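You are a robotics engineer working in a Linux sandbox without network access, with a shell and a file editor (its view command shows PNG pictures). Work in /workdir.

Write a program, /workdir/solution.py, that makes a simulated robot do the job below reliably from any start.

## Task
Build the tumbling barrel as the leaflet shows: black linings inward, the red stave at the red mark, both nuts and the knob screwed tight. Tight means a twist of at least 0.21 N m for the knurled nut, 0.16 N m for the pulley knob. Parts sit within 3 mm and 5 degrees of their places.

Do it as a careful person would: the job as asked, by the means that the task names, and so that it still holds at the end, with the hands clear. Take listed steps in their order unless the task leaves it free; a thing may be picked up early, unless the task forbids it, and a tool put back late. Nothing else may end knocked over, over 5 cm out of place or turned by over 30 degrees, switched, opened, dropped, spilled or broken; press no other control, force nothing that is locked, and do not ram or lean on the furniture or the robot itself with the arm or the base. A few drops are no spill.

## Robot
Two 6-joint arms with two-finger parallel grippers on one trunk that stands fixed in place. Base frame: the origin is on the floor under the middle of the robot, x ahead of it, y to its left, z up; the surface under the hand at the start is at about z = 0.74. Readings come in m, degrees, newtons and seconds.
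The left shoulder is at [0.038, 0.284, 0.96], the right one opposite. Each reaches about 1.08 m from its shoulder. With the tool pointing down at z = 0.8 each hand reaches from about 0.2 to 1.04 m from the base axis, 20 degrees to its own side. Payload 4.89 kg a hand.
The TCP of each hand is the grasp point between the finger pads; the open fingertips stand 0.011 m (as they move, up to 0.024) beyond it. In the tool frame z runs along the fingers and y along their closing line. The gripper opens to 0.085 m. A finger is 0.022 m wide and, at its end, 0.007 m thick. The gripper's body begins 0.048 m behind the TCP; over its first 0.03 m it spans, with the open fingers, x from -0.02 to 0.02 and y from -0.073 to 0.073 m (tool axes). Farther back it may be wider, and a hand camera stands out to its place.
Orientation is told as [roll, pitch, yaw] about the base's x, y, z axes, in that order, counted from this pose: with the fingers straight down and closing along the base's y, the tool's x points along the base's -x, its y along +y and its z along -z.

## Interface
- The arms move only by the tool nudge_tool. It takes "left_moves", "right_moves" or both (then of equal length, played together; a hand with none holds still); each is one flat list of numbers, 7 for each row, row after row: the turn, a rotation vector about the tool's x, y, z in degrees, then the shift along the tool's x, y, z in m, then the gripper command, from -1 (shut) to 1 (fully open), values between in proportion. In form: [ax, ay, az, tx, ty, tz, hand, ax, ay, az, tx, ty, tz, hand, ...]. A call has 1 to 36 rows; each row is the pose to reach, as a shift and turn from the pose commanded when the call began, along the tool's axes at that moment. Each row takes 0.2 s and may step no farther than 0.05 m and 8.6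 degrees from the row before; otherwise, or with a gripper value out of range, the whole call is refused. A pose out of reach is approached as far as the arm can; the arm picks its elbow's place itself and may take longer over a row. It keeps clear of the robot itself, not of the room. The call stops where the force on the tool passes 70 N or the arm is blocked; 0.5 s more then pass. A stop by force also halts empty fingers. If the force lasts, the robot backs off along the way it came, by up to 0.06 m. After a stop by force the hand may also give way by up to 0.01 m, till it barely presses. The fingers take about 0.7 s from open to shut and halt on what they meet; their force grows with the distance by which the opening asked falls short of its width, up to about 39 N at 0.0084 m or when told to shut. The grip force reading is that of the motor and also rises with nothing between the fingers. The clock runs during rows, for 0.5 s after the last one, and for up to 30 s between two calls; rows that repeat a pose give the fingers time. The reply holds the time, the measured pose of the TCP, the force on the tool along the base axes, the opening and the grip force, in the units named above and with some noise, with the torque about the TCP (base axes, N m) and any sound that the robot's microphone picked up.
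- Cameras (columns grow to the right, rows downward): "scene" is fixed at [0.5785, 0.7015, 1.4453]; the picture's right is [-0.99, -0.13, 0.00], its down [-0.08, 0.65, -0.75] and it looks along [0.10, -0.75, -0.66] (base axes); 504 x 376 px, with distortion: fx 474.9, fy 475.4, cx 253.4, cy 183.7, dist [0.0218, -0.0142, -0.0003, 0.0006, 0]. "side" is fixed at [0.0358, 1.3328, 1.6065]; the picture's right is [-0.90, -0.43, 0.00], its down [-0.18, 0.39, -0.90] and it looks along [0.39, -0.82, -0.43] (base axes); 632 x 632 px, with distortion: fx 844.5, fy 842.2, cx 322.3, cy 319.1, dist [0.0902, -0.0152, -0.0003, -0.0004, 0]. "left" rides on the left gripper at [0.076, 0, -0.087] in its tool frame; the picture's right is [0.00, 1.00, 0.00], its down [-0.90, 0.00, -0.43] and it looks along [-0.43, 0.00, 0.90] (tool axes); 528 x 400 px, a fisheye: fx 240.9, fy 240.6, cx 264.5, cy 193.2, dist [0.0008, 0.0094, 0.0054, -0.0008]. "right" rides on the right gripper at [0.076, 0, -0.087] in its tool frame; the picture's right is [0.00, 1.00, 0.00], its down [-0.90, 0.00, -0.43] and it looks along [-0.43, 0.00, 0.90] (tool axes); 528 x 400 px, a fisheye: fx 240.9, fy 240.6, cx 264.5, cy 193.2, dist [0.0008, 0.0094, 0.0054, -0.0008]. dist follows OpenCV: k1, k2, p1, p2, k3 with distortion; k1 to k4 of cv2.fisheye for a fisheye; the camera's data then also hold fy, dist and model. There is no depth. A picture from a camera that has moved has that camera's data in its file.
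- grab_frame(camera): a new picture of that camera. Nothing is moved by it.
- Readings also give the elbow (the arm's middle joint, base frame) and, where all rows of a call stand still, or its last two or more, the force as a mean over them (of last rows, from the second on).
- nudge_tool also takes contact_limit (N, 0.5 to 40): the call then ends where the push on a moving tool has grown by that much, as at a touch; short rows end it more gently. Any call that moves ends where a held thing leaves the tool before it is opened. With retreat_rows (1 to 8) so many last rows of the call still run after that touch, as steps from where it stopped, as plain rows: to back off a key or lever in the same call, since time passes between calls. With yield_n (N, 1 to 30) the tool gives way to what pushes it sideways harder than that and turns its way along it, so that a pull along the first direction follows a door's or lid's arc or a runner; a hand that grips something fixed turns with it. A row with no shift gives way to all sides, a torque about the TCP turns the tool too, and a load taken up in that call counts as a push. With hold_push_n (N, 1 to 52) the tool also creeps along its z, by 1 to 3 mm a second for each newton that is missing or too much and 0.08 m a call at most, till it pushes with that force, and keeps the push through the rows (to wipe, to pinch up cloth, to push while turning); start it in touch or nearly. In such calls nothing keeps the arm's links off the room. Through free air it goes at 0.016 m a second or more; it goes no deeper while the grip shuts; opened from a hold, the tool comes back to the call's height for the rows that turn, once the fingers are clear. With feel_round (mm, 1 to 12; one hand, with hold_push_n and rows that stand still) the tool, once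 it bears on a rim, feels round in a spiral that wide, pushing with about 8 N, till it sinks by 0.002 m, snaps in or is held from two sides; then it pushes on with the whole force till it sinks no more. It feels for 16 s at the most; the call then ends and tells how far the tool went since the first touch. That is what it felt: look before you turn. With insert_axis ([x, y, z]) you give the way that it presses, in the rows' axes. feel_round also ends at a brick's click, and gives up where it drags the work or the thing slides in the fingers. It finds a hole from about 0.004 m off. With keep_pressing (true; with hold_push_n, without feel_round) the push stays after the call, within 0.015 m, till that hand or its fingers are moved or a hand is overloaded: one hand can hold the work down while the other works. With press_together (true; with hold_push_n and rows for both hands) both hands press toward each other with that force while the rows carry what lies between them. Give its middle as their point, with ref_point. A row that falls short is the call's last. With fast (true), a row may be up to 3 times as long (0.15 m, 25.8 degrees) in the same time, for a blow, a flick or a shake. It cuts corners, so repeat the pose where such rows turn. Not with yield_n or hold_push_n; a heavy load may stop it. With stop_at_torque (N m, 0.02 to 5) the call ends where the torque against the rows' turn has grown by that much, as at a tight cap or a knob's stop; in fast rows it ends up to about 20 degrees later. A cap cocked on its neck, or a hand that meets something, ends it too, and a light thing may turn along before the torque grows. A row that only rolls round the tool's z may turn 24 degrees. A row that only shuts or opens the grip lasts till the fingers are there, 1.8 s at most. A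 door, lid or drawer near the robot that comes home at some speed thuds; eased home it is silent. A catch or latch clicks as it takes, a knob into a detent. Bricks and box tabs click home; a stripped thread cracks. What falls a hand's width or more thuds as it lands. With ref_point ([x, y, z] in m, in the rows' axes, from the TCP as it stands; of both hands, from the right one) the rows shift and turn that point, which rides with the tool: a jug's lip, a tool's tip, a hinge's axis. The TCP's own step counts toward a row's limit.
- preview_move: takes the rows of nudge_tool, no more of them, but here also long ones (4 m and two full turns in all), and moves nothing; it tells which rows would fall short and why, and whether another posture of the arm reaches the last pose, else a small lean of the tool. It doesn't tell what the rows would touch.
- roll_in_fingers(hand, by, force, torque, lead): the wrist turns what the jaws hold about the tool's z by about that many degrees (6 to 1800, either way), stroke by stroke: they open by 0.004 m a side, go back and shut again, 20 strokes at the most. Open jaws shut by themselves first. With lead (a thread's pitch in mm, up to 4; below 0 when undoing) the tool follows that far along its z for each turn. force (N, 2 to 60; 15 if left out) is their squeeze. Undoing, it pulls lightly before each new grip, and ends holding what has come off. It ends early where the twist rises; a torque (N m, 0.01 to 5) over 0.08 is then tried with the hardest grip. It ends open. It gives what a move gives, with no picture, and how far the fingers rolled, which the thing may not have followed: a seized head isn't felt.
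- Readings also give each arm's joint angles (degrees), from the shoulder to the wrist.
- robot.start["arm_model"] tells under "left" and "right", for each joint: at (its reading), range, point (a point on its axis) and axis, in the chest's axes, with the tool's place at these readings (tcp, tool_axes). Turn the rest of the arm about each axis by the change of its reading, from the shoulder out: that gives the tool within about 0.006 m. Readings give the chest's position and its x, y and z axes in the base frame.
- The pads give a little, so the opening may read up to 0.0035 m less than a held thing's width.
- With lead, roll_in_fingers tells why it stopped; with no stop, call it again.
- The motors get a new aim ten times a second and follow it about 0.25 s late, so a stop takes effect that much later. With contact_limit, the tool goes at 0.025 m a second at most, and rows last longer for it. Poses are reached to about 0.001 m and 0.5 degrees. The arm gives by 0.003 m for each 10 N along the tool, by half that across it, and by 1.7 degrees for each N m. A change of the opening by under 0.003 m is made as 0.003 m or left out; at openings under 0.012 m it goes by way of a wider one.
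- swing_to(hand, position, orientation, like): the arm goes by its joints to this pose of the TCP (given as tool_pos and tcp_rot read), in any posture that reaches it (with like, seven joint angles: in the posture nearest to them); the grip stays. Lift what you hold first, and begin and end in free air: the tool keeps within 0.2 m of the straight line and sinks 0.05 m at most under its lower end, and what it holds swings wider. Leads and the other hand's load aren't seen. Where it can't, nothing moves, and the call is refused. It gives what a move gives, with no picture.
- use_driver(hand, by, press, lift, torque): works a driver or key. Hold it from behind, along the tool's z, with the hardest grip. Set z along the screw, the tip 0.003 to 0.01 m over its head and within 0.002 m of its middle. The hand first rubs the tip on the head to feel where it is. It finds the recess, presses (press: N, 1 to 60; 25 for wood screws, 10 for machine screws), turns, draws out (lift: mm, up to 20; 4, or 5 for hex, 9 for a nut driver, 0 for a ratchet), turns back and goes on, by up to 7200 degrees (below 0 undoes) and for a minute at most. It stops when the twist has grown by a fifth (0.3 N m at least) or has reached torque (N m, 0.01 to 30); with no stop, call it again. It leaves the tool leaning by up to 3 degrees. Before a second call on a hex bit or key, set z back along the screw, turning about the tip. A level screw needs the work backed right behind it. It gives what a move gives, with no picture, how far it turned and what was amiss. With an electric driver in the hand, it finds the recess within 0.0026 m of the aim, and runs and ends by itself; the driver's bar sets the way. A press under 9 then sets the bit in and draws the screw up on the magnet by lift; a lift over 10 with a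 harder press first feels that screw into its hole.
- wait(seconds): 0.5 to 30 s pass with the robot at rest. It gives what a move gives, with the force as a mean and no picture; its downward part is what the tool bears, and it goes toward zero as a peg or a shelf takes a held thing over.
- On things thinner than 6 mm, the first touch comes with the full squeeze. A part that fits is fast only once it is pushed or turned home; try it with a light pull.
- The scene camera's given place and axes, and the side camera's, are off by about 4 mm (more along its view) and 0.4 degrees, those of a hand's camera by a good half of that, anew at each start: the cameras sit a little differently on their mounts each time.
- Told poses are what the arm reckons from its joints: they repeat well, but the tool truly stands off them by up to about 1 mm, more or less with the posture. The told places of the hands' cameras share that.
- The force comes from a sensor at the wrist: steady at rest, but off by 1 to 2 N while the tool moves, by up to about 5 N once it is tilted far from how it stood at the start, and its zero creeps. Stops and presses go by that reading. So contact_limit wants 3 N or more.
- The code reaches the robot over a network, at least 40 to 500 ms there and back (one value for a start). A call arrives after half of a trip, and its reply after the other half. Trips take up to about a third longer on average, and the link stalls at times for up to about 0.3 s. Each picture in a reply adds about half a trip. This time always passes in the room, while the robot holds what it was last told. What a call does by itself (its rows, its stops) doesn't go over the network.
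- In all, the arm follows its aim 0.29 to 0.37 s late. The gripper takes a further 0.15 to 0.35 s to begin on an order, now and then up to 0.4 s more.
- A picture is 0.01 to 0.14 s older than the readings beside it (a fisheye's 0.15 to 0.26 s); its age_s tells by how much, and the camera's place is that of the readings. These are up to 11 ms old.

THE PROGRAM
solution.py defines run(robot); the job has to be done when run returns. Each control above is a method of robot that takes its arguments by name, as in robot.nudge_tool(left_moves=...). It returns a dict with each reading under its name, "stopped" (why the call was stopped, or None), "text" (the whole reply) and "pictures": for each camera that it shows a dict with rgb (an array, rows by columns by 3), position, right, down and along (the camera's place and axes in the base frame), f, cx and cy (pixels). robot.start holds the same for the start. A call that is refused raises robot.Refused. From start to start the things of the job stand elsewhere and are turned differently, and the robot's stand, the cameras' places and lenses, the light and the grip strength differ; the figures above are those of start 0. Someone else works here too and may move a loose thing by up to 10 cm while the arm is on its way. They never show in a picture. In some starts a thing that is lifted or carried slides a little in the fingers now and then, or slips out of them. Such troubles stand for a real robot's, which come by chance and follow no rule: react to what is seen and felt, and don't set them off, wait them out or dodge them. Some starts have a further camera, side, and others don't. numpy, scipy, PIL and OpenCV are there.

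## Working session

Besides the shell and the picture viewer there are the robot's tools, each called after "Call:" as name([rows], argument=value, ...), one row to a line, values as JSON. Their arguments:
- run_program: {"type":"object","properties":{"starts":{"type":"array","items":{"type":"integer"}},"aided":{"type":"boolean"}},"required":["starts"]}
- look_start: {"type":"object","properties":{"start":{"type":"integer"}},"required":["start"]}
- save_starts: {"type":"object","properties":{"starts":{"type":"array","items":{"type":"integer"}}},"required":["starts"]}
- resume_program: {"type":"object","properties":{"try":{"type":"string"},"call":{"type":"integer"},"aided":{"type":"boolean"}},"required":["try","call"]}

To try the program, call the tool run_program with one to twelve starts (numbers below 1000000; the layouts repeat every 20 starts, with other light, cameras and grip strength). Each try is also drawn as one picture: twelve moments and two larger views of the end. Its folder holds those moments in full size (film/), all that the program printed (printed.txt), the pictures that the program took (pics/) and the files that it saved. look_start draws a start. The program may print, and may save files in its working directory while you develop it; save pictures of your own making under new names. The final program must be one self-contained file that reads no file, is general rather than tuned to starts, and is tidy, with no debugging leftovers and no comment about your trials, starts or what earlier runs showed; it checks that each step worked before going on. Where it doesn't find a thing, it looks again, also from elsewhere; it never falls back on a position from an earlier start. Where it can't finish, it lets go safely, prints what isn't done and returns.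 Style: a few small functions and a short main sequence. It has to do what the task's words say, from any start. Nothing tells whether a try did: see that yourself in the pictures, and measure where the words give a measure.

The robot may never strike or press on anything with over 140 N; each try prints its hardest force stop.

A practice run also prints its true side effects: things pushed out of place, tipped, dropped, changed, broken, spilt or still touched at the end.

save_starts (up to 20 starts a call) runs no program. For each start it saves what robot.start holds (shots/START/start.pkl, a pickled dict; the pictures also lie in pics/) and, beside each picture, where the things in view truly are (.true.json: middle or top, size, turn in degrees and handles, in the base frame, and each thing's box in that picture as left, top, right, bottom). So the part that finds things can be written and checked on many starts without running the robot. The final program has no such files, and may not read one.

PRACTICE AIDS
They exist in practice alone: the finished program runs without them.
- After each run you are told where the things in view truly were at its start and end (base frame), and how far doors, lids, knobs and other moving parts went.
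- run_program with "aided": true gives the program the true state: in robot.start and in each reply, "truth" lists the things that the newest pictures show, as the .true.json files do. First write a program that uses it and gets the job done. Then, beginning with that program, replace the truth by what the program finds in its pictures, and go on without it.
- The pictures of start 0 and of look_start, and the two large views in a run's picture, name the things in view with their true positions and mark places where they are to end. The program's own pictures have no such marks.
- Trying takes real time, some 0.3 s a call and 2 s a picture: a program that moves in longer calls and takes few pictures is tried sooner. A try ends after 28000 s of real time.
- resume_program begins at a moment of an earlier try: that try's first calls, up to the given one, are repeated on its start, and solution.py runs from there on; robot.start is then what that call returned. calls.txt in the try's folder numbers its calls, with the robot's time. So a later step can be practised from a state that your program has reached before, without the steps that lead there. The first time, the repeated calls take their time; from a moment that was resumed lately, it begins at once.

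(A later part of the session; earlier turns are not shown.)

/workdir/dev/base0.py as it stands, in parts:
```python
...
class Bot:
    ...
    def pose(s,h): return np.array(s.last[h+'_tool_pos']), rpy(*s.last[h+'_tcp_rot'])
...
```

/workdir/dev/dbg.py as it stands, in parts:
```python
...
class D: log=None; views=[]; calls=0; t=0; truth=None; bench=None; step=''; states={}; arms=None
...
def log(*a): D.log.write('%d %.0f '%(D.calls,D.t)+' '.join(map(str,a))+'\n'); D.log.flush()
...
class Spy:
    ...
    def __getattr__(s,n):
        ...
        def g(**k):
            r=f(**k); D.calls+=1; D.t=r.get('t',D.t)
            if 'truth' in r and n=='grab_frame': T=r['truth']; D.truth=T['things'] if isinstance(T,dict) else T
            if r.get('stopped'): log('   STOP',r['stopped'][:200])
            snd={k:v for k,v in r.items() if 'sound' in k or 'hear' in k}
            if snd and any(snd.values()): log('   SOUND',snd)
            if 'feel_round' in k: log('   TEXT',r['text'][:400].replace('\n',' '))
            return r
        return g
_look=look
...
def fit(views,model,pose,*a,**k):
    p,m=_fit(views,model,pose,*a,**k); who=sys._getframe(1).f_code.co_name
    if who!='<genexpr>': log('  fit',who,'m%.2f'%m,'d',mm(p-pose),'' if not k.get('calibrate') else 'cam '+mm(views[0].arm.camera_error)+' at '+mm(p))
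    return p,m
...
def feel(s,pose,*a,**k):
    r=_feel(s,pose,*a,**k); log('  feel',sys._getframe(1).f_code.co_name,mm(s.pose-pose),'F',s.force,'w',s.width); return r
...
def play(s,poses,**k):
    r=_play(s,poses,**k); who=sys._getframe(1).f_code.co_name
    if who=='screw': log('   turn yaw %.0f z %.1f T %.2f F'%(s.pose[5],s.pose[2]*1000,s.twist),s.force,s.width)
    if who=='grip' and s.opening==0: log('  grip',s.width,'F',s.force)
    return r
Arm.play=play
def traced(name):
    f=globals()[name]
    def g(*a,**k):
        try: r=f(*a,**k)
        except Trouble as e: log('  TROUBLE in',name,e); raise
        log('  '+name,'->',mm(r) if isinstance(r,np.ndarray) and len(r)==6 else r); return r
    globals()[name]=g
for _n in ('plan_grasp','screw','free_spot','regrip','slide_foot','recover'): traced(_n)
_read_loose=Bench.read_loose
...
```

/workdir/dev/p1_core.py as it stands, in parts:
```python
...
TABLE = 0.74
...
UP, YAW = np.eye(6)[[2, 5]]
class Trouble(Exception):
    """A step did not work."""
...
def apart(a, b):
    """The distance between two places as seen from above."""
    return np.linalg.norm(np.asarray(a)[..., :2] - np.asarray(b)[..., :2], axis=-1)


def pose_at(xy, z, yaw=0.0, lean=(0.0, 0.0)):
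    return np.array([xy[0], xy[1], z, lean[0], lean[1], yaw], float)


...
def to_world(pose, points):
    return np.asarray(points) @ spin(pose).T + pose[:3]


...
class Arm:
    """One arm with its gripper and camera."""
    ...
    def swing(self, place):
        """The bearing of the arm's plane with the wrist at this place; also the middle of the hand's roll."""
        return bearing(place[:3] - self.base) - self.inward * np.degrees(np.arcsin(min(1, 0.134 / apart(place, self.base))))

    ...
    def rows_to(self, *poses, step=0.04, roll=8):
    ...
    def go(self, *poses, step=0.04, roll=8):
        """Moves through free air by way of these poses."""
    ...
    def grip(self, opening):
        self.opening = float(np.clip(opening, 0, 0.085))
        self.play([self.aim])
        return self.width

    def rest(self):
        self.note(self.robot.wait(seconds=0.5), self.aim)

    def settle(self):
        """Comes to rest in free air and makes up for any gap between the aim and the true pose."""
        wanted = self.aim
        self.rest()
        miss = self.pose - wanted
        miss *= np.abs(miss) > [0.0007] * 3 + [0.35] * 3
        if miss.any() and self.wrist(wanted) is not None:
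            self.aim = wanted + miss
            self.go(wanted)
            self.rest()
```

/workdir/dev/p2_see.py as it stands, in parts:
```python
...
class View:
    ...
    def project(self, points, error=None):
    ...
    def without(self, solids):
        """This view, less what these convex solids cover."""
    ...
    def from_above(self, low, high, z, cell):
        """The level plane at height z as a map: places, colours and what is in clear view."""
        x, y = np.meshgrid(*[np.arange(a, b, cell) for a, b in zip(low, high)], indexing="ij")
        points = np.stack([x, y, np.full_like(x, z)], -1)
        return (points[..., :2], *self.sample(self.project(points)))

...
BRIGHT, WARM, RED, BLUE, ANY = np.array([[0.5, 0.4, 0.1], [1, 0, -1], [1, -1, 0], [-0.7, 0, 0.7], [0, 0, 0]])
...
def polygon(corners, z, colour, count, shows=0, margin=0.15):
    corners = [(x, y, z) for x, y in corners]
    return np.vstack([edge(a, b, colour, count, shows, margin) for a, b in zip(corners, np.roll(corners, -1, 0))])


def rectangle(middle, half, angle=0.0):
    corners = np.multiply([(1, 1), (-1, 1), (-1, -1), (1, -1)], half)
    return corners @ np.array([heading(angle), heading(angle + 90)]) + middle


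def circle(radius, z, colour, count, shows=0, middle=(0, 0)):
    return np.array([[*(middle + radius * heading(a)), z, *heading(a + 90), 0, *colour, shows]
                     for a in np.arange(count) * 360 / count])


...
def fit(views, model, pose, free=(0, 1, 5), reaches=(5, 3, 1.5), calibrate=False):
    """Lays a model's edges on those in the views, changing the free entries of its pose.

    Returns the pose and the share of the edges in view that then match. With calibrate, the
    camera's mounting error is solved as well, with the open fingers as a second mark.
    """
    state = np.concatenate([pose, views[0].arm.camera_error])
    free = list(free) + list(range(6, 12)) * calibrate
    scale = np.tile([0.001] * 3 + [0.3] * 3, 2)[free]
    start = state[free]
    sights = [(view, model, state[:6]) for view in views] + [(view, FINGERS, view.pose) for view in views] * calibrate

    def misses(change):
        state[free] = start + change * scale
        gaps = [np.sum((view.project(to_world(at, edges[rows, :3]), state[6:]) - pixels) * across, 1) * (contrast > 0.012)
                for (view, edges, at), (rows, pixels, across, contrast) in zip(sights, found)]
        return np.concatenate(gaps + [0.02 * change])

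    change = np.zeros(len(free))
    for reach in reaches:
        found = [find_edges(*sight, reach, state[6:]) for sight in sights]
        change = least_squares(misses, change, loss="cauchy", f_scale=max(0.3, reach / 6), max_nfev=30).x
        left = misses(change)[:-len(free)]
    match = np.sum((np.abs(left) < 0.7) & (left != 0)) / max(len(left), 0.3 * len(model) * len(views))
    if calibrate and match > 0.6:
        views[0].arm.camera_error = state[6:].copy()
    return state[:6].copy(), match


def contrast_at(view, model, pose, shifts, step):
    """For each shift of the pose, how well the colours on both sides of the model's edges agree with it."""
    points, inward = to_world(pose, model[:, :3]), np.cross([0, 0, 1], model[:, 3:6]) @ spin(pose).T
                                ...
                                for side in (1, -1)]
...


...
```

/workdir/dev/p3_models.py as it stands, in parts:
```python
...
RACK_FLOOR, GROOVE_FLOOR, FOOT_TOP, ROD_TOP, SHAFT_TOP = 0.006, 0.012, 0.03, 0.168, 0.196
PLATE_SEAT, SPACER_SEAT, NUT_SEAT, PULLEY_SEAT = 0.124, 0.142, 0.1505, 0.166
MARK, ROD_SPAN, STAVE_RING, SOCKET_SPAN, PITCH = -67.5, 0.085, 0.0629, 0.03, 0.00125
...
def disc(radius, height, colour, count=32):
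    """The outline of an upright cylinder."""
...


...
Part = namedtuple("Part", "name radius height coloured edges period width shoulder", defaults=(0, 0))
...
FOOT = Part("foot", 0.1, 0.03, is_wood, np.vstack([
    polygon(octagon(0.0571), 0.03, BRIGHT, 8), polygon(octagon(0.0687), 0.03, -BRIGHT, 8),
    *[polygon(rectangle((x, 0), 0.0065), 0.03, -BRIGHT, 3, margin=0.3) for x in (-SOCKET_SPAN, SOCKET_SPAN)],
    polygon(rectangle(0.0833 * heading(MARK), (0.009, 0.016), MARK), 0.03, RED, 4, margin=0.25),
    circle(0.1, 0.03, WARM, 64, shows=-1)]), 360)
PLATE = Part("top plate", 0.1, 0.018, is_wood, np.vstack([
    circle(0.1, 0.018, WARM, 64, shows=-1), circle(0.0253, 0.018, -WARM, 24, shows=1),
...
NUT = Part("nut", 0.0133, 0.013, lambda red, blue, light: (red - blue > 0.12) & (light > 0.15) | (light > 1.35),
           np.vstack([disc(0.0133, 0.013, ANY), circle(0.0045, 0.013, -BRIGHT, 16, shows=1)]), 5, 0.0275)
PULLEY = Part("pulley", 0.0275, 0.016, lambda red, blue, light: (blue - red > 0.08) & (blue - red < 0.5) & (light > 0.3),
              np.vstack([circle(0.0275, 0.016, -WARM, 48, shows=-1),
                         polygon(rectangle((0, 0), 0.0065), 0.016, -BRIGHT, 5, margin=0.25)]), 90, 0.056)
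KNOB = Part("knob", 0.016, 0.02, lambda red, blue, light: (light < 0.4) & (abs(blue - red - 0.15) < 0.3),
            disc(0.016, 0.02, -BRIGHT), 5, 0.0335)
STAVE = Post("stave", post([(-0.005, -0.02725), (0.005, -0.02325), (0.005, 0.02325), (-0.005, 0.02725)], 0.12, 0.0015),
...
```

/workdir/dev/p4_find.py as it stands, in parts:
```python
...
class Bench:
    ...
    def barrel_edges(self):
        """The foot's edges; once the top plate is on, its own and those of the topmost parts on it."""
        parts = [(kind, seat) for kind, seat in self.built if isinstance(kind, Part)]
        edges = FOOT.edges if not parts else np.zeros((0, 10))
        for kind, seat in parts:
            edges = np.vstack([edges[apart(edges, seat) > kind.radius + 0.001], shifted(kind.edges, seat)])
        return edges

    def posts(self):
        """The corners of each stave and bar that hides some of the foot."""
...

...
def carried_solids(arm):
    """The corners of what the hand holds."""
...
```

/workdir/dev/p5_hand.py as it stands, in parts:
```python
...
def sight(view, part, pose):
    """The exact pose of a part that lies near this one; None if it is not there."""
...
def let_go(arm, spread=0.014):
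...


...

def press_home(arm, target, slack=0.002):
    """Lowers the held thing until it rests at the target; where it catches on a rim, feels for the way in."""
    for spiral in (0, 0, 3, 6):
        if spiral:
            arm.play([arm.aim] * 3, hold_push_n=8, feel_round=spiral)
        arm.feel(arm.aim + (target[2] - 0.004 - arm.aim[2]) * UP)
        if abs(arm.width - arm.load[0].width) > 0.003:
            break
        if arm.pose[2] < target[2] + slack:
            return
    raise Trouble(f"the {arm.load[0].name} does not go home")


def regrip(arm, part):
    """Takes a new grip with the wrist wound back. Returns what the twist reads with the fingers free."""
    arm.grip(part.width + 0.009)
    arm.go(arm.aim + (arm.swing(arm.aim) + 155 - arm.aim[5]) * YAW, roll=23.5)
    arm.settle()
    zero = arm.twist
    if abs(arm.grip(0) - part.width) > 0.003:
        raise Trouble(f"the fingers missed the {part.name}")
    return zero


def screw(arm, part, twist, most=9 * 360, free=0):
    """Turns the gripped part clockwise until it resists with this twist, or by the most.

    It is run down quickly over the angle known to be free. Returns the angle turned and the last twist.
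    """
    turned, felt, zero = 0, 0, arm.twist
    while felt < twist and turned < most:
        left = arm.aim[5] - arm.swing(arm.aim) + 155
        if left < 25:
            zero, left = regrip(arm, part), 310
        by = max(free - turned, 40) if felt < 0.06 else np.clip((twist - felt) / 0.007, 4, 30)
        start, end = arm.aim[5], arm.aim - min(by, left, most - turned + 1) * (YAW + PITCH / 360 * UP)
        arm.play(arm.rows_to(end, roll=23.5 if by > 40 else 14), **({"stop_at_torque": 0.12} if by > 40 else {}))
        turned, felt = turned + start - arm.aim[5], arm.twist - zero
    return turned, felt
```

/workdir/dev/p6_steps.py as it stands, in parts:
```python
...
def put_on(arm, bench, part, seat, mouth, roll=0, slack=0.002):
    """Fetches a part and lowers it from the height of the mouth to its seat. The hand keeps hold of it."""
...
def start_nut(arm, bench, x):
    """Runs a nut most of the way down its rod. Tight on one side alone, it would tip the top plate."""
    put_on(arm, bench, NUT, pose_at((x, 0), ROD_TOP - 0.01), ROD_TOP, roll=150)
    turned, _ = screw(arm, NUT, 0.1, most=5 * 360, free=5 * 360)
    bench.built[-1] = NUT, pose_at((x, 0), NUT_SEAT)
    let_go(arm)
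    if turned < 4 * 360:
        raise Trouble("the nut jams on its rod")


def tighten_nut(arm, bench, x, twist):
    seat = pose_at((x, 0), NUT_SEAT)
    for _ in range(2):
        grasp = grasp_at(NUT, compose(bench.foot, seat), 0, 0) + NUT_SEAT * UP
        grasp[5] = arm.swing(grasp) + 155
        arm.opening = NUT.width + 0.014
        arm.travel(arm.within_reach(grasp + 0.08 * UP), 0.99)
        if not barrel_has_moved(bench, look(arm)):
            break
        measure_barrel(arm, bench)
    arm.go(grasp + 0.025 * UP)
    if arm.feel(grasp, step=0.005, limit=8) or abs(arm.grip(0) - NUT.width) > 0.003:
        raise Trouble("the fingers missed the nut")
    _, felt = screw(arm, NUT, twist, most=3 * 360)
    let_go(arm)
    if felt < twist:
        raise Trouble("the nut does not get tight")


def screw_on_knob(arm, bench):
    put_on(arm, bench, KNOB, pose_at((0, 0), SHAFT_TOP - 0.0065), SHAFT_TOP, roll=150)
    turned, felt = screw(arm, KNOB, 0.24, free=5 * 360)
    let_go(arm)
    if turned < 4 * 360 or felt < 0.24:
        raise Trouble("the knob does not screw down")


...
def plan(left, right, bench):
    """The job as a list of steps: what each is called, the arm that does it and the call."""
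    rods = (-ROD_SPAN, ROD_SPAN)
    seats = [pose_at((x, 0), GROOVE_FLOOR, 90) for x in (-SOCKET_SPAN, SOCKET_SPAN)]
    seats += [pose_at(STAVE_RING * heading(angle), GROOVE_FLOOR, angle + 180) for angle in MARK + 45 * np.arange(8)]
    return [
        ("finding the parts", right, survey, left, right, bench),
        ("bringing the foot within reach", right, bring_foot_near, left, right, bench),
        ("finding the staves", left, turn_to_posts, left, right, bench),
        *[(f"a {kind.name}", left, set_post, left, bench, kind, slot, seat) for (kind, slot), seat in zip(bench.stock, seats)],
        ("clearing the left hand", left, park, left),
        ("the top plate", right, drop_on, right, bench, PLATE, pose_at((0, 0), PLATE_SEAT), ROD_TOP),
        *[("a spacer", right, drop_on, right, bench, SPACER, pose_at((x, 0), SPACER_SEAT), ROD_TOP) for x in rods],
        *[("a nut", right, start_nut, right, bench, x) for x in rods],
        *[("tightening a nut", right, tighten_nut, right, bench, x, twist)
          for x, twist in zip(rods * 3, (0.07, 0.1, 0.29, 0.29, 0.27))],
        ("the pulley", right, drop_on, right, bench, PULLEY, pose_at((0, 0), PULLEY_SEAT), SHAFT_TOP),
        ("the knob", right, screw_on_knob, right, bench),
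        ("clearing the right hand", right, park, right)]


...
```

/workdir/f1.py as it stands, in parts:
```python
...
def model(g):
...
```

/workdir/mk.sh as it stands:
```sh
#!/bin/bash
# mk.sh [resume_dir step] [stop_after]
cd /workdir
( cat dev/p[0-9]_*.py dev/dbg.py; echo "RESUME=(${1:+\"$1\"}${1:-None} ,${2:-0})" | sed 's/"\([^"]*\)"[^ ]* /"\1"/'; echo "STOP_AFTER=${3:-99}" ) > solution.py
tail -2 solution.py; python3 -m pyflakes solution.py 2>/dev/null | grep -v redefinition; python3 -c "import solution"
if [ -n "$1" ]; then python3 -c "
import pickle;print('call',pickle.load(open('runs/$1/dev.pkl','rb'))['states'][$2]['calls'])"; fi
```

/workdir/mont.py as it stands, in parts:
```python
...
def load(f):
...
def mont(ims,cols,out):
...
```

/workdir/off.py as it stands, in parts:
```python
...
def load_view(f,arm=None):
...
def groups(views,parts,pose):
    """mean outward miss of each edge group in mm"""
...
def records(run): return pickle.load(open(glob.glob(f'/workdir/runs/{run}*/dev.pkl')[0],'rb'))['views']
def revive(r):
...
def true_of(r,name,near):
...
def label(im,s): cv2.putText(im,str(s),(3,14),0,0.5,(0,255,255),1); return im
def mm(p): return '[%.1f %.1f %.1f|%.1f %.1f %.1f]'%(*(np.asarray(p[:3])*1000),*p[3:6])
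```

View /workdir/v/a.png

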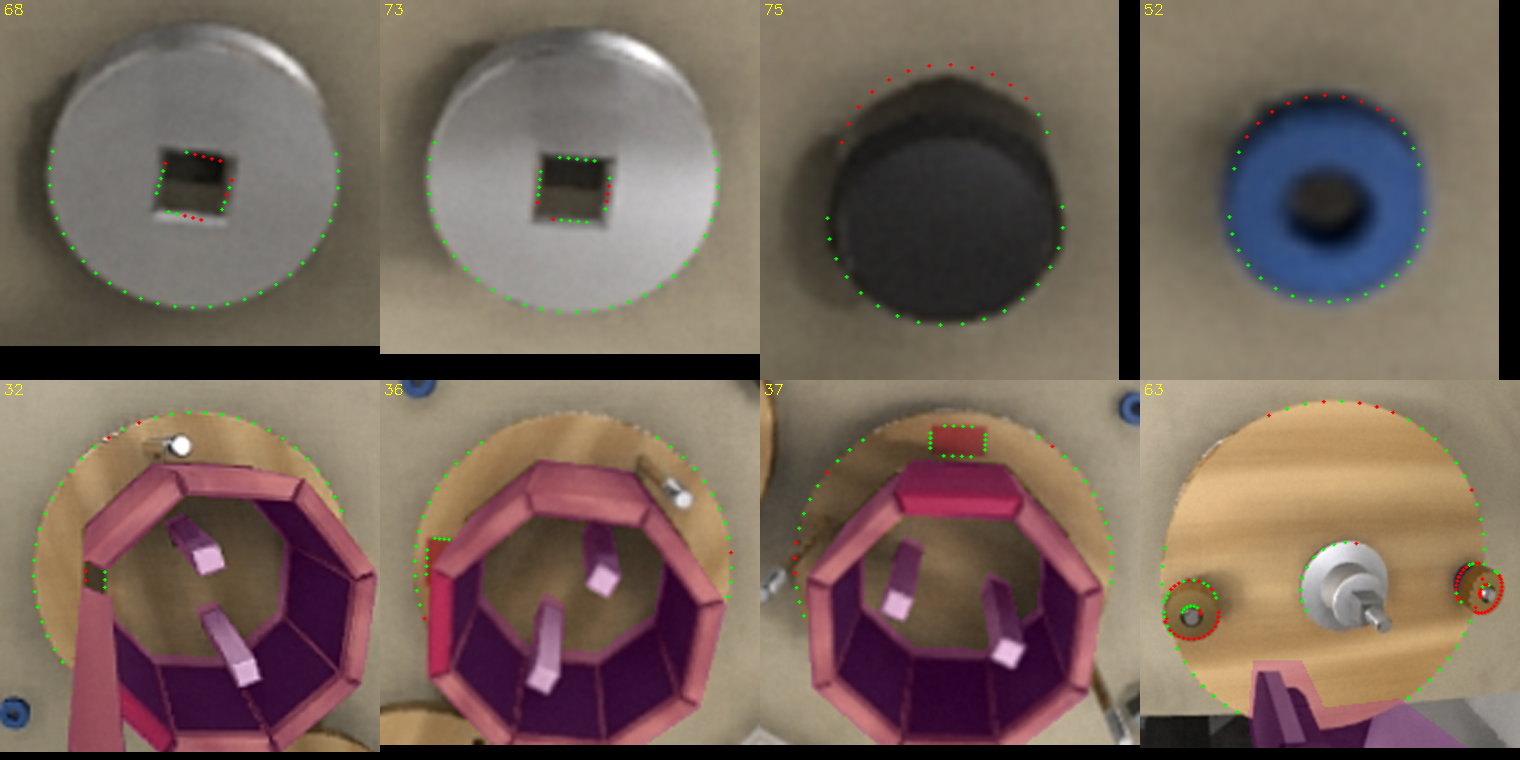

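```bash
cd /workdir && python3 - <<'E'
from off import *
R=records('018_start2'); ims=[]
def crop(v,P,half,size=380):
    u=v.project(np.array(P)); M=np.array([[size/2/half,0,size/2-u[0]*size/2/half],[0,size/2/half,size/2-u[1]*size/2/half]])
    return cv2.warpAffine(np.ascontiguousarray(v.lens['rgb'][:,:,::-1]),M,(size,size),flags=cv2.INTER_CUBIC)
g=lambda im:(255*(im/255.)**0.55).astype(np.uint8)
v,b=revive(R[76]); ims.append(g(crop(v,to_world(v.pose,[0,0,-.015]),45)))
v,b=revive(R[75]); ims.append(g(crop(v,[.7143,-.5283,.75],32)))
v,b=revive(R[49]); ims.append(g(crop(v,[.7143,-.5283,.75],16)))
v=load_view('runs/017_start11/knob_near'); ims.append(g(crop(v,[.8578,-.3265,.75],40)))
v,b=revive(R[36]); ims.append(crop(v,to_world(b.foot,[.085,0,.168]),14)); ims.append(crop(v,to_world(b.foot,[-.085,0,.168]),14))
v,b=revive(R[58]); ims.append(crop(v,to_world(b.foot,[.085,0,.155]),25))
v,b=revive(R[69]); ims.append(crop(v,to_world(b.foot,[.085,0,.155]),25))
mont(ims,4,'v/a.png')
for n,p in ((68,pose_at((.8529,-.3937),TABLE,73)),(73,pose_at((.4457,-.2715),TABLE,84.1))):
    v,b=revive(R[n]); print(true_of(R[n],'belt',p)['yaw']%90)
    for h in (.0065,.007,.0073):
        hole=polygon(rectangle((0,0),h),.016,-BRIGHT,6,margin=.15)
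        sc=[contrast_at(v,hole,p*[1,1,1,1,1,0]+y*YAW,np.zeros((1,3)),.0007)[0] for y in range(90)]
        q,m=fit([v],hole,p*[1,1,1,1,1,0]+np.argmax(sc)*YAW,reaches=(2,1.5)); print(h,np.argmax(sc),mm(q),m,groups([v],[hole[k*6:k*6+6] for k in range(4)],q))
for n in (6,7,8,36,37,38):
    v,b=revive(R[n]); v.arm.camera_error=R[36]['err']; F=revive(R[36])[1].foot
    out=[]
    for x in (-.085,.085):
        tip=circle(.003,.168,BRIGHT,12,middle=(x,0)); q,m=fit([v],tip,F,free=(0,1),reaches=(2,1.5)); out.append('%s m%.2f %s'%(((q-F)[:2]*1000).round(1),m,groups([v],[tip],q) if m>0 else ''))
    print(n,*out)
E
```

```text
73.0
0.0065 67 [852.3 -393.5 740.0|0.0 0.0 72.6] 0.8333333333333334 -0.03±0.13(c0.29) 0.17±0.30(c0.18) 0.03±0.05(c0.33) 0.01±0.36(c0.18)
0.007 72 [852.6 -393.5 740.0|0.0 0.0 68.9] 0.5833333333333334 -0.14±0.12(c0.29) -0.09±0.26(c0.18) -0.86±0.17(c0.33) -0.55±0.37(c0.17)
0.0073 67 [853.0 -393.5 740.0|0.0 0.0 70.1] 0.4583333333333333 -0.10±0.15(c0.28) -0.34±0.29(c0.17) -1.56±0.12(c0.33) -1.02±0.30(c0.17)
85.0
0.0065 0 [445.5 -271.3 740.0|0.0 0.0 -4.7] 0.625 0.27±0.43(c0.22) 0.02±0.08(c0.23) 0.32±0.37(c0.23) 0.11±0.19(c0.18)
0.007 0 [445.8 -271.5 740.0|0.0 0.0 -3.6] 0.625 -0.48±0.32(c0.22) -0.14±0.10(c0.22) -0.28±0.48(c0.23) -0.70±0.12(c0.18)
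0.0073 0 [446.0 -271.5 740.0|0.0 0.0 -3.5] 0.5416666666666666 -0.70±0.45(c0.22) -0.17±0.10(c0.22) -0.47±0.49(c0.22) -1.26±0.11(c0.18)
6 [0.1 0.5] m1.00 0.07±0.03(c0.43) [-0.9 -1.2] m0.92 -0.16±0.12(c0.05)
7 [0.2 1. ] m1.00 -0.32±0.20(c0.09) [ 0.1 -0.5] m0.33 -0.04±0.04(c0.00)
8 [-0.   1.6] m1.00 0.19±0.08(c0.42) [-0.8 -0.6] m1.00 -0.08±0.05(c0.11)
36 [ 0.2 -0.2] m1.00 -0.22±0.06(c0.23) [-0.4 -1.3] m0.58 0.12±0.22(c0.04)
37 [-0.2  0.8] m1.00 -0.15±0.07(c0.17) [-0.4 -0.7] m0.92 -0.30±0.08(c0.11)
38 [-0.8  0.6] m0.83 0.15±0.12(c0.31) [-1.1 -0.4] m1.00 0.08±0.04(c0.24)
```

View /workdir/v/a.png

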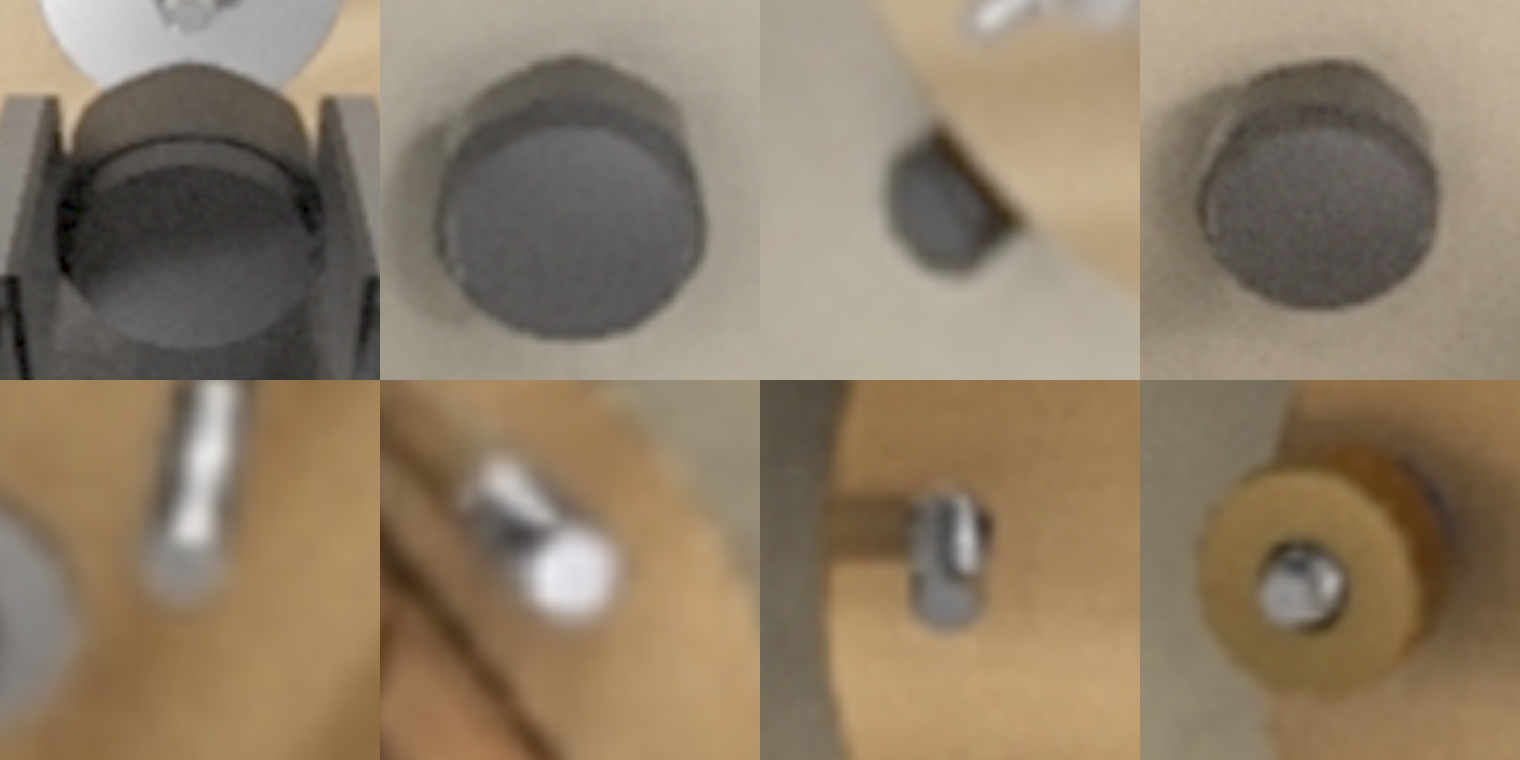

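```bash
cd /workdir && python3 - <<'E'
from off import *
R=records('018_start2')
print({t['name'] for r in R for t in r['truth'] or []})
sets=[([load_view('runs/017_start11/knob_'+n) for n in ('far','near','in')],(.8578,-.3265)),([revive(R[n])[0] for n in (75,46,47)],(.716,-.528))]
for vs,p in sets:
    for h in (.018,.020,.022,.024,.026):
        best=[]
        for rt in (.0145,.015,.0155,.016,.0165):
            for rb in (.015,.016,.0167):
                m=np.vstack([circle(rt,h,-BRIGHT,32,shows=-1),circle(rb,0,-BRIGHT,32,shows=1)])
                q,mt=fit(vs,m,pose_at(p,TABLE),free=(0,1)); best.append((mt,rt,rb,q))
        mt,rt,rb,q=max(best,key=lambda b:b[0]); print(h,'%.2f'%mt,rt,rb,mm(q))
E
```

```text
{'red hatch stave', 'barrel foot', 'lifter bar', 'knurled nut', 'nylon spacer', 'barrel stave', 'belt pulley', 'barrel top plate'}
0.018 0.62 0.0165 0.015 [856.9 -327.5 740.0|0.0 0.0 0.0]
0.02 0.51 0.0165 0.015 [856.8 -327.5 740.0|0.0 0.0 0.0]
0.022 0.51 0.0155 0.016 [857.8 -327.5 740.0|0.0 0.0 0.0]
0.024 0.53 0.016 0.015 [856.8 -327.5 740.0|0.0 0.0 0.0]
0.026 0.55 0.0155 0.015 [856.8 -327.3 740.0|0.0 0.0 0.0]
0.018 0.88 0.0155 0.016 [716.2 -528.7 740.0|0.0 0.0 0.0]
0.02 0.82 0.0145 0.016 [716.2 -528.6 740.0|0.0 0.0 0.0]
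0.022 0.67 0.0145 0.015 [715.3 -528.0 740.0|0.0 0.0 0.0]
0.024 0.60 0.0145 0.015 [715.3 -527.9 740.0|0.0 0.0 0.0]
0.026 0.57 0.015 0.016 [716.4 -528.9 740.0|0.0 0.0 0.0]
```

```bash
cd /workdir && python3 - <<'E'
from off import *
vs=[load_view('runs/017_start11/knob_'+n) for n in ('far','near','in')]
ims=[]
for h in (.018,.020,.022):
  for v in vs:
    _,c,s=v.from_above((.8578-.024,-.3265-.024),(.8578+.024,-.3265+.024),TABLE+h,.00015)
    im=(255*np.clip(c/1.3,0,1)**0.5)[::-1,::-1,::-1].astype(np.uint8).copy()
    for r in (.015,.0168): cv2.circle(im,(160*8,160*8),int(r/.00015*8),(0,255,0),1,cv2.LINE_AA,3)
    ims.append(label(im,h))
for v in vs:
    _,c,s=v.from_above((.8578-.024,-.3265-.024),(.8578+.024,-.3265+.024),TABLE,.00015)
    im=(255*np.clip(c/1.3,0,1)**0.5)[::-1,::-1,::-1].astype(np.uint8).copy()
    for r in (.015,.0168): cv2.circle(im,(160*8,160*8),int(r/.00015*8),(0,255,0),1,cv2.LINE_AA,3)
    ims.append(label(im,0))
mont([ims[i] for i in (0,3,6,9,1,4,7,10,2,5,8,11)],4,'v/a.png')
E
```

```text
(no output)
```

View /workdir/v/a.png

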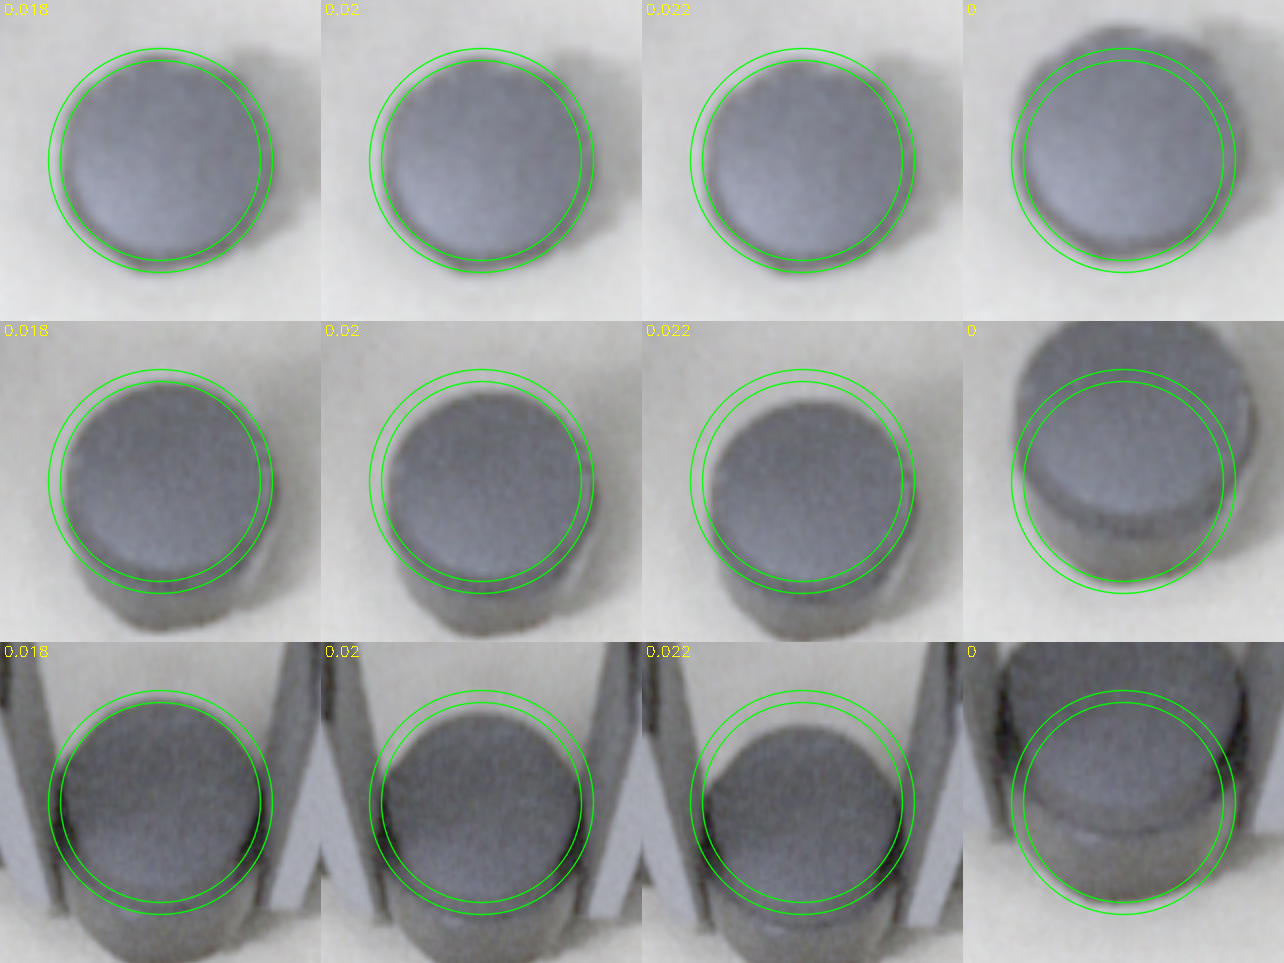

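```bash
cd /workdir && cat > moves.py <<'E'
"""when did things move (from the truth logged with each view)"""
import sys,pickle,glob,numpy as np
def report(run):
    R=pickle.load(open(glob.glob(f'/workdir/runs/{run}*/dev.pkl')[0],'rb'))['views']; last={}
    for r in R:
        for name in ('barrel foot','barrel top plate','belt pulley','knurled nut','red hatch stave'):
            for t in r['truth'] or []:
                if t['name']==name:
                    c=np.array(t['centre'])
                    if name in last and np.linalg.norm(c-last[name][0])>0.004 and abs(c[2]-last[name][0][2])<0.003 and c[2]<0.83:
                        print(' ',name,'moved',((c-last[name][0])*1000).round(),'yaw',t['yaw']-last[name][2],'between views',last[name][1],'and',r['n'],r['step'],r['who'])
                    last[name]=(c,r['n'],t['yaw'])
        if r['truth']:
            S=[np.array(t['centre']) for t in r['truth'] if t['name']=='nylon spacer' and t['centre'][2]<0.75]
            old=last.setdefault('S',[])
            for c in S:
                if all(np.linalg.norm(c-o)>0.004 for o in old):
                    if len(old)>=2: print('  spacer new place',c,'view',r['n'],r['step'],r['who'])
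                    old.append(c)
if __name__=='__main__':
    for run in sys.argv[1:]: print(run); report(run)
E
python3 moves.py 018_start2
python3 - <<'E'
import re
s=open('/workdir/dev/p3_models.py').read()
s=s.replace('Part("knob", 0.016, 0.02,','Part("knob", 0.016, 0.018,').replace("disc(0.016, 0.02, -BRIGHT)","disc(0.0154, 0.018, -BRIGHT)")
s=s.replace("polygon(rectangle((0, 0), 0.0065), 0.016, -BRIGHT, 5, margin=0.25)","polygon(rectangle((0, 0), 0.0065), 0.016, -BRIGHT, 8)")
s=s.replace('''PLATE = Part(''','''ROD_TIPS = np.vstack([circle(0.003, ROD_TOP - 0.001, -WARM, 12, middle=(x, 0)) for x in (-ROD_SPAN, ROD_SPAN)])
PLATE = Part(''')
open('/workdir/dev/p3_models.py','w').write(s)
s=open('/workdir/dev/p2_see.py').read()
s=s.replace('''    scale = np.tile([0.001] * 3 + [0.3] * 3, 2)[free]
''','''    scale = np.repeat([0.001, 0.06 / model[:, :3].std(0).max(), 0.001, 0.3], 3)[free]
''')
s=s.replace("max(len(left), 0.3 * len(model) * len(views))","max(len(left), min(0.3 * len(model), 40) * len(views))")
open('/workdir/dev/p2_see.py','w').write(s)
s=open('/workdir/dev/p4_find.py').read()
s=s.replace('''        edges = FOOT.edges if not parts else np.zeros((0, 10))
''','''        edges = np.zeros((0, 10)) if parts else np.vstack([FOOT.edges, ROD_TIPS]) if self.built else FOOT.edges
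''')
open('/workdir/dev/p4_find.py','w').write(s)
s=open('/workdir/dev/p1_core.py').read()
s=s.replace('''    def settle(self):''','''    def mean_twist(self, count=4):
        readings = []
        for _ in range(count):
            self.rest()
            readings.append(self.twist)
        return np.mean(readings)

    def settle(self):''')
open('/workdir/dev/p1_core.py','w').write(s)
s=open('/workdir/dev/p5_hand.py').read()
i=s.index('def press_home')
s=s[:i]+'''def press_home(arm, target, slack=0.002):
    """Lowers the held thing until it rests at the target; where it catches on a rim, feels for the way in."""
    kind = arm.load[0]
    for spiral in (0, 0, 0, 3, 6):
        if spiral:
            arm.play([arm.aim] * 3, hold_push_n=8, feel_round=spiral)
        arm.feel(arm.aim + (target[2] - 0.004 - arm.aim[2]) * UP)
        if abs(arm.width - kind.width) > 0.003:
            break
        if arm.pose[2] < target[2] + slack:
            return
    raise Trouble(f"the {kind.name} does not go home")


def roll_down(arm, part, by, step, **options):
    """Turns the gripped part clockwise and follows its thread; takes a new grip first if the wrist is at its end."""
    if arm.aim[5] - min(by, 30) < arm.swing(arm.aim) - 155:
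        arm.grip(part.width + 0.009)
        arm.go(arm.aim + (arm.swing(arm.aim) + 155 - arm.aim[5]) * YAW, roll=23.5)
        arm.settle()
        if abs(arm.grip(0) - part.width) > 0.003:
            raise Trouble(f"the fingers missed the {part.name}")
    start = arm.aim
    by = min(by, start[5] - arm.swing(start) + 155)
    arm.play(arm.rows_to(start - by * (YAW + PITCH / 360 * UP), roll=step), **options)
    return start[5] - arm.aim[5]


def run_down(arm, part, zero):
    """Gives the part the five turns for which it runs free."""
    turned = 0
    while turned < 5 * 360 - 1:
        turned += roll_down(arm, part, 5 * 360 - turned, 23.5, stop_at_torque=0.15)
        if arm.twist - zero > 0.1 and arm.mean_twist() - zero > 0.1:
            raise Trouble(f"the {part.name} jams on its thread")


def tighten(arm, part, twist, zero):
    """Turns the part on, in ever smaller steps, until it resists with this twist."""
    turned, felt = 0, twist
    while turned < 4 * 360:
        turned += roll_down(arm, part, np.clip((twist - felt) / 0.006, 5, 30) if felt > 0.08 else 30, 15)
        felt = (arm.mean_twist() if arm.twist - zero > 0.06 else arm.twist) - zero
        if felt > twist:
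            return
    raise Trouble(f"the {part.name} does not get tight")
'''
open('/workdir/dev/p5_hand.py','w').write(s)
s=open('/workdir/dev/p6_steps.py').read()
s=s.replace('''    put_on(arm, bench, NUT, pose_at((x, 0), ROD_TOP - 0.01), ROD_TOP, roll=150)
    turned, _ = screw(arm, NUT, 0.1, most=5 * 360, free=5 * 360)
    bench.built[-1] = NUT, pose_at((x, 0), NUT_SEAT)
    let_go(arm)
    if turned < 4 * 360:
        raise Trouble("the nut jams on its rod")
''','''    zero = put_on(arm, bench, NUT, pose_at((x, 0), ROD_TOP - 0.01), ROD_TOP, roll=150)
    run_down(arm, NUT, zero)
    bench.built[-1] = NUT, pose_at((x, 0), NUT_SEAT)
    let_go(arm)
''')
s=s.replace('''    arm.go(grasp + 0.025 * UP)
    if arm.feel(grasp, step=0.005, limit=8) or abs(arm.grip(0) - NUT.width) > 0.003:
        raise Trouble("the fingers missed the nut")
    _, felt = screw(arm, NUT, twist, most=3 * 360)
    let_go(arm)
    if felt < twist:
        raise Trouble("the nut does not get tight")
''','''    arm.go(grasp + 0.025 * UP)
    zero = arm.mean_twist(8)
    if arm.feel(grasp, step=0.005, limit=8) or abs(arm.grip(0) - NUT.width) > 0.003:
        raise Trouble("the fingers missed the nut")
    tighten(arm, NUT, twist, zero)
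    let_go(arm)
''')
s=s.replace('''    put_on(arm, bench, KNOB, pose_at((0, 0), SHAFT_TOP - 0.0065), SHAFT_TOP, roll=150)
    turned, felt = screw(arm, KNOB, 0.24, free=5 * 360)
    let_go(arm)
    if turned < 4 * 360 or felt < 0.24:
        raise Trouble("the knob does not screw down")
''','''    zero = put_on(arm, bench, KNOB, pose_at((0, 0), SHAFT_TOP - 0.0065), SHAFT_TOP, roll=150)
    run_down(arm, KNOB, zero)
    tighten(arm, KNOB, 0.23, zero)
    let_go(arm)
''')
s=s.replace('''    arm.settle()
    press_home(arm, target, slack)
    bench.wanted.remove(part)
    bench.built.append((part, seat))
''','''    arm.settle()
    zero = arm.mean_twist(8 if roll else 1)
    press_home(arm, target, slack)
    bench.wanted.remove(part)
    bench.built.append((part, seat))
    return zero
''')
s=s.replace("(0.07, 0.1, 0.29, 0.29, 0.27)","(0.08, 0.12, 0.29, 0.29, 0.27)")
open('/workdir/dev/p6_steps.py','w').write(s)
s=open('/workdir/dev/dbg.py').read()
s=s.replace("if who=='screw':","if who=='roll_down':").replace("('plan_grasp','screw','free_spot','regrip','slide_foot','recover')","('plan_grasp','free_spot','slide_foot','recover')")
s=s.replace('''def traced(name):''','''_mt=Arm.mean_twist
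def mean_twist(s,*a):
    r=_mt(s,*a); log('   twist %.3f'%r); return r
Arm.mean_twist=mean_twist
def traced(name):''')
s=s.replace("r['stopped'][:200]","r['stopped'][:260]").replace("            if 'feel_round' in k: log('   TEXT',r['text'][:400].replace('\\n',' '))\n","            if not hasattr(D,'seen'): D.seen=set()\n            for key in set(r)-D.seen-set(s.start): D.seen.add(key); log('   KEY',key,r[key] if key!='truth' else '')\n")
s=s.replace("if snd and any(snd.values()): log('   SOUND',snd)","for line in r.get('text','').split('\\n'):\n                if any(w in line for w in ('sound','hear','thud','click','crack')): log('   SOUND',line[:150])")
open('/workdir/dev/dbg.py','w').write(s)
E
./mk.sh; python3 - <<'E'
from off import *
R=records('018_start2')
for n,part,p in ((68,PULLEY,pose_at((.8529,-.3937),TABLE,0)),(73,PULLEY,pose_at((.4457,-.2715),TABLE,0)),(75,KNOB,pose_at((.718,-.5283),TABLE))):
    v,b=revive(R[n]); print(mm(sight(v,part,p)))
for n in range(14,66):
    if R[n]['who'] in('line_up','measure_barrel','tighten_nut') :
        v,b=revive(R[n]); q,m=fit([v.without(carried_solids(v.arm)+b.posts())],b.barrel_edges(),b.foot); print(n,'%.2f %.1f %.1f'%(m,1000*apart(q,b.foot),q[5]-b.foot[5]),end=' | ')
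E
```

```text
018_start2
  barrel top plate moved [ 38. -59.   0.] yaw -1.0 between views 38 and 39 14 the top plate pick_up
RESUME=(None ,0)
STOP_AFTER=99
[852.4 -393.6 740.0|0.0 0.0 72.0]
[445.6 -271.5 740.0|0.0 0.0 83.8]
[716.0 -528.5 740.0|0.0 0.0 0.0]
14 0.98 0.3 0.2 | 16 0.99 0.4 0.0 | 18 0.93 0.3 0.1 | 20 0.92 0.5 -0.1 | 22 0.95 0.8 -0.2 | 24 0.81 0.3 -0.2 | 26 0.83 0.5 -0.4 | 28 0.90 0.6 -0.2 | 30 0.94 0.8 -0.1 | 32 0.85 0.1 -0.1 | 33 0.89 0.7 -0.3 | 34 0.94 0.6 -0.1 | 35 0.89 0.6 -0.0 | 36 0.86 0.4 -0.4 | 37 0.81 0.4 -0.2 | 38 0.75 0.6 -0.8 | 40 0.83 0.1 0.0 | 41 0.82 0.5 0.3 | 42 0.76 0.4 -0.2 | 43 0.86 0.4 -0.2 | 44 0.80 0.6 0.1 | 45 0.79 0.1 -0.4 | 51 0.00 0.0 0.0 | 53 0.73 1.5 -0.2 | 54 0.93 1.1 0.3 | 55 0.80 1.3 -0.4 | 56 0.82 1.3 0.6 | 58 0.57 0.7 0.3 | 60 0.62 0.3 1.0 | 62 0.58 0.6 -0.6 | 63 0.51 0.3 0.1 | 64 0.65 1.3 -0.2 | 65 0.64 0.2 0.4 | 
```

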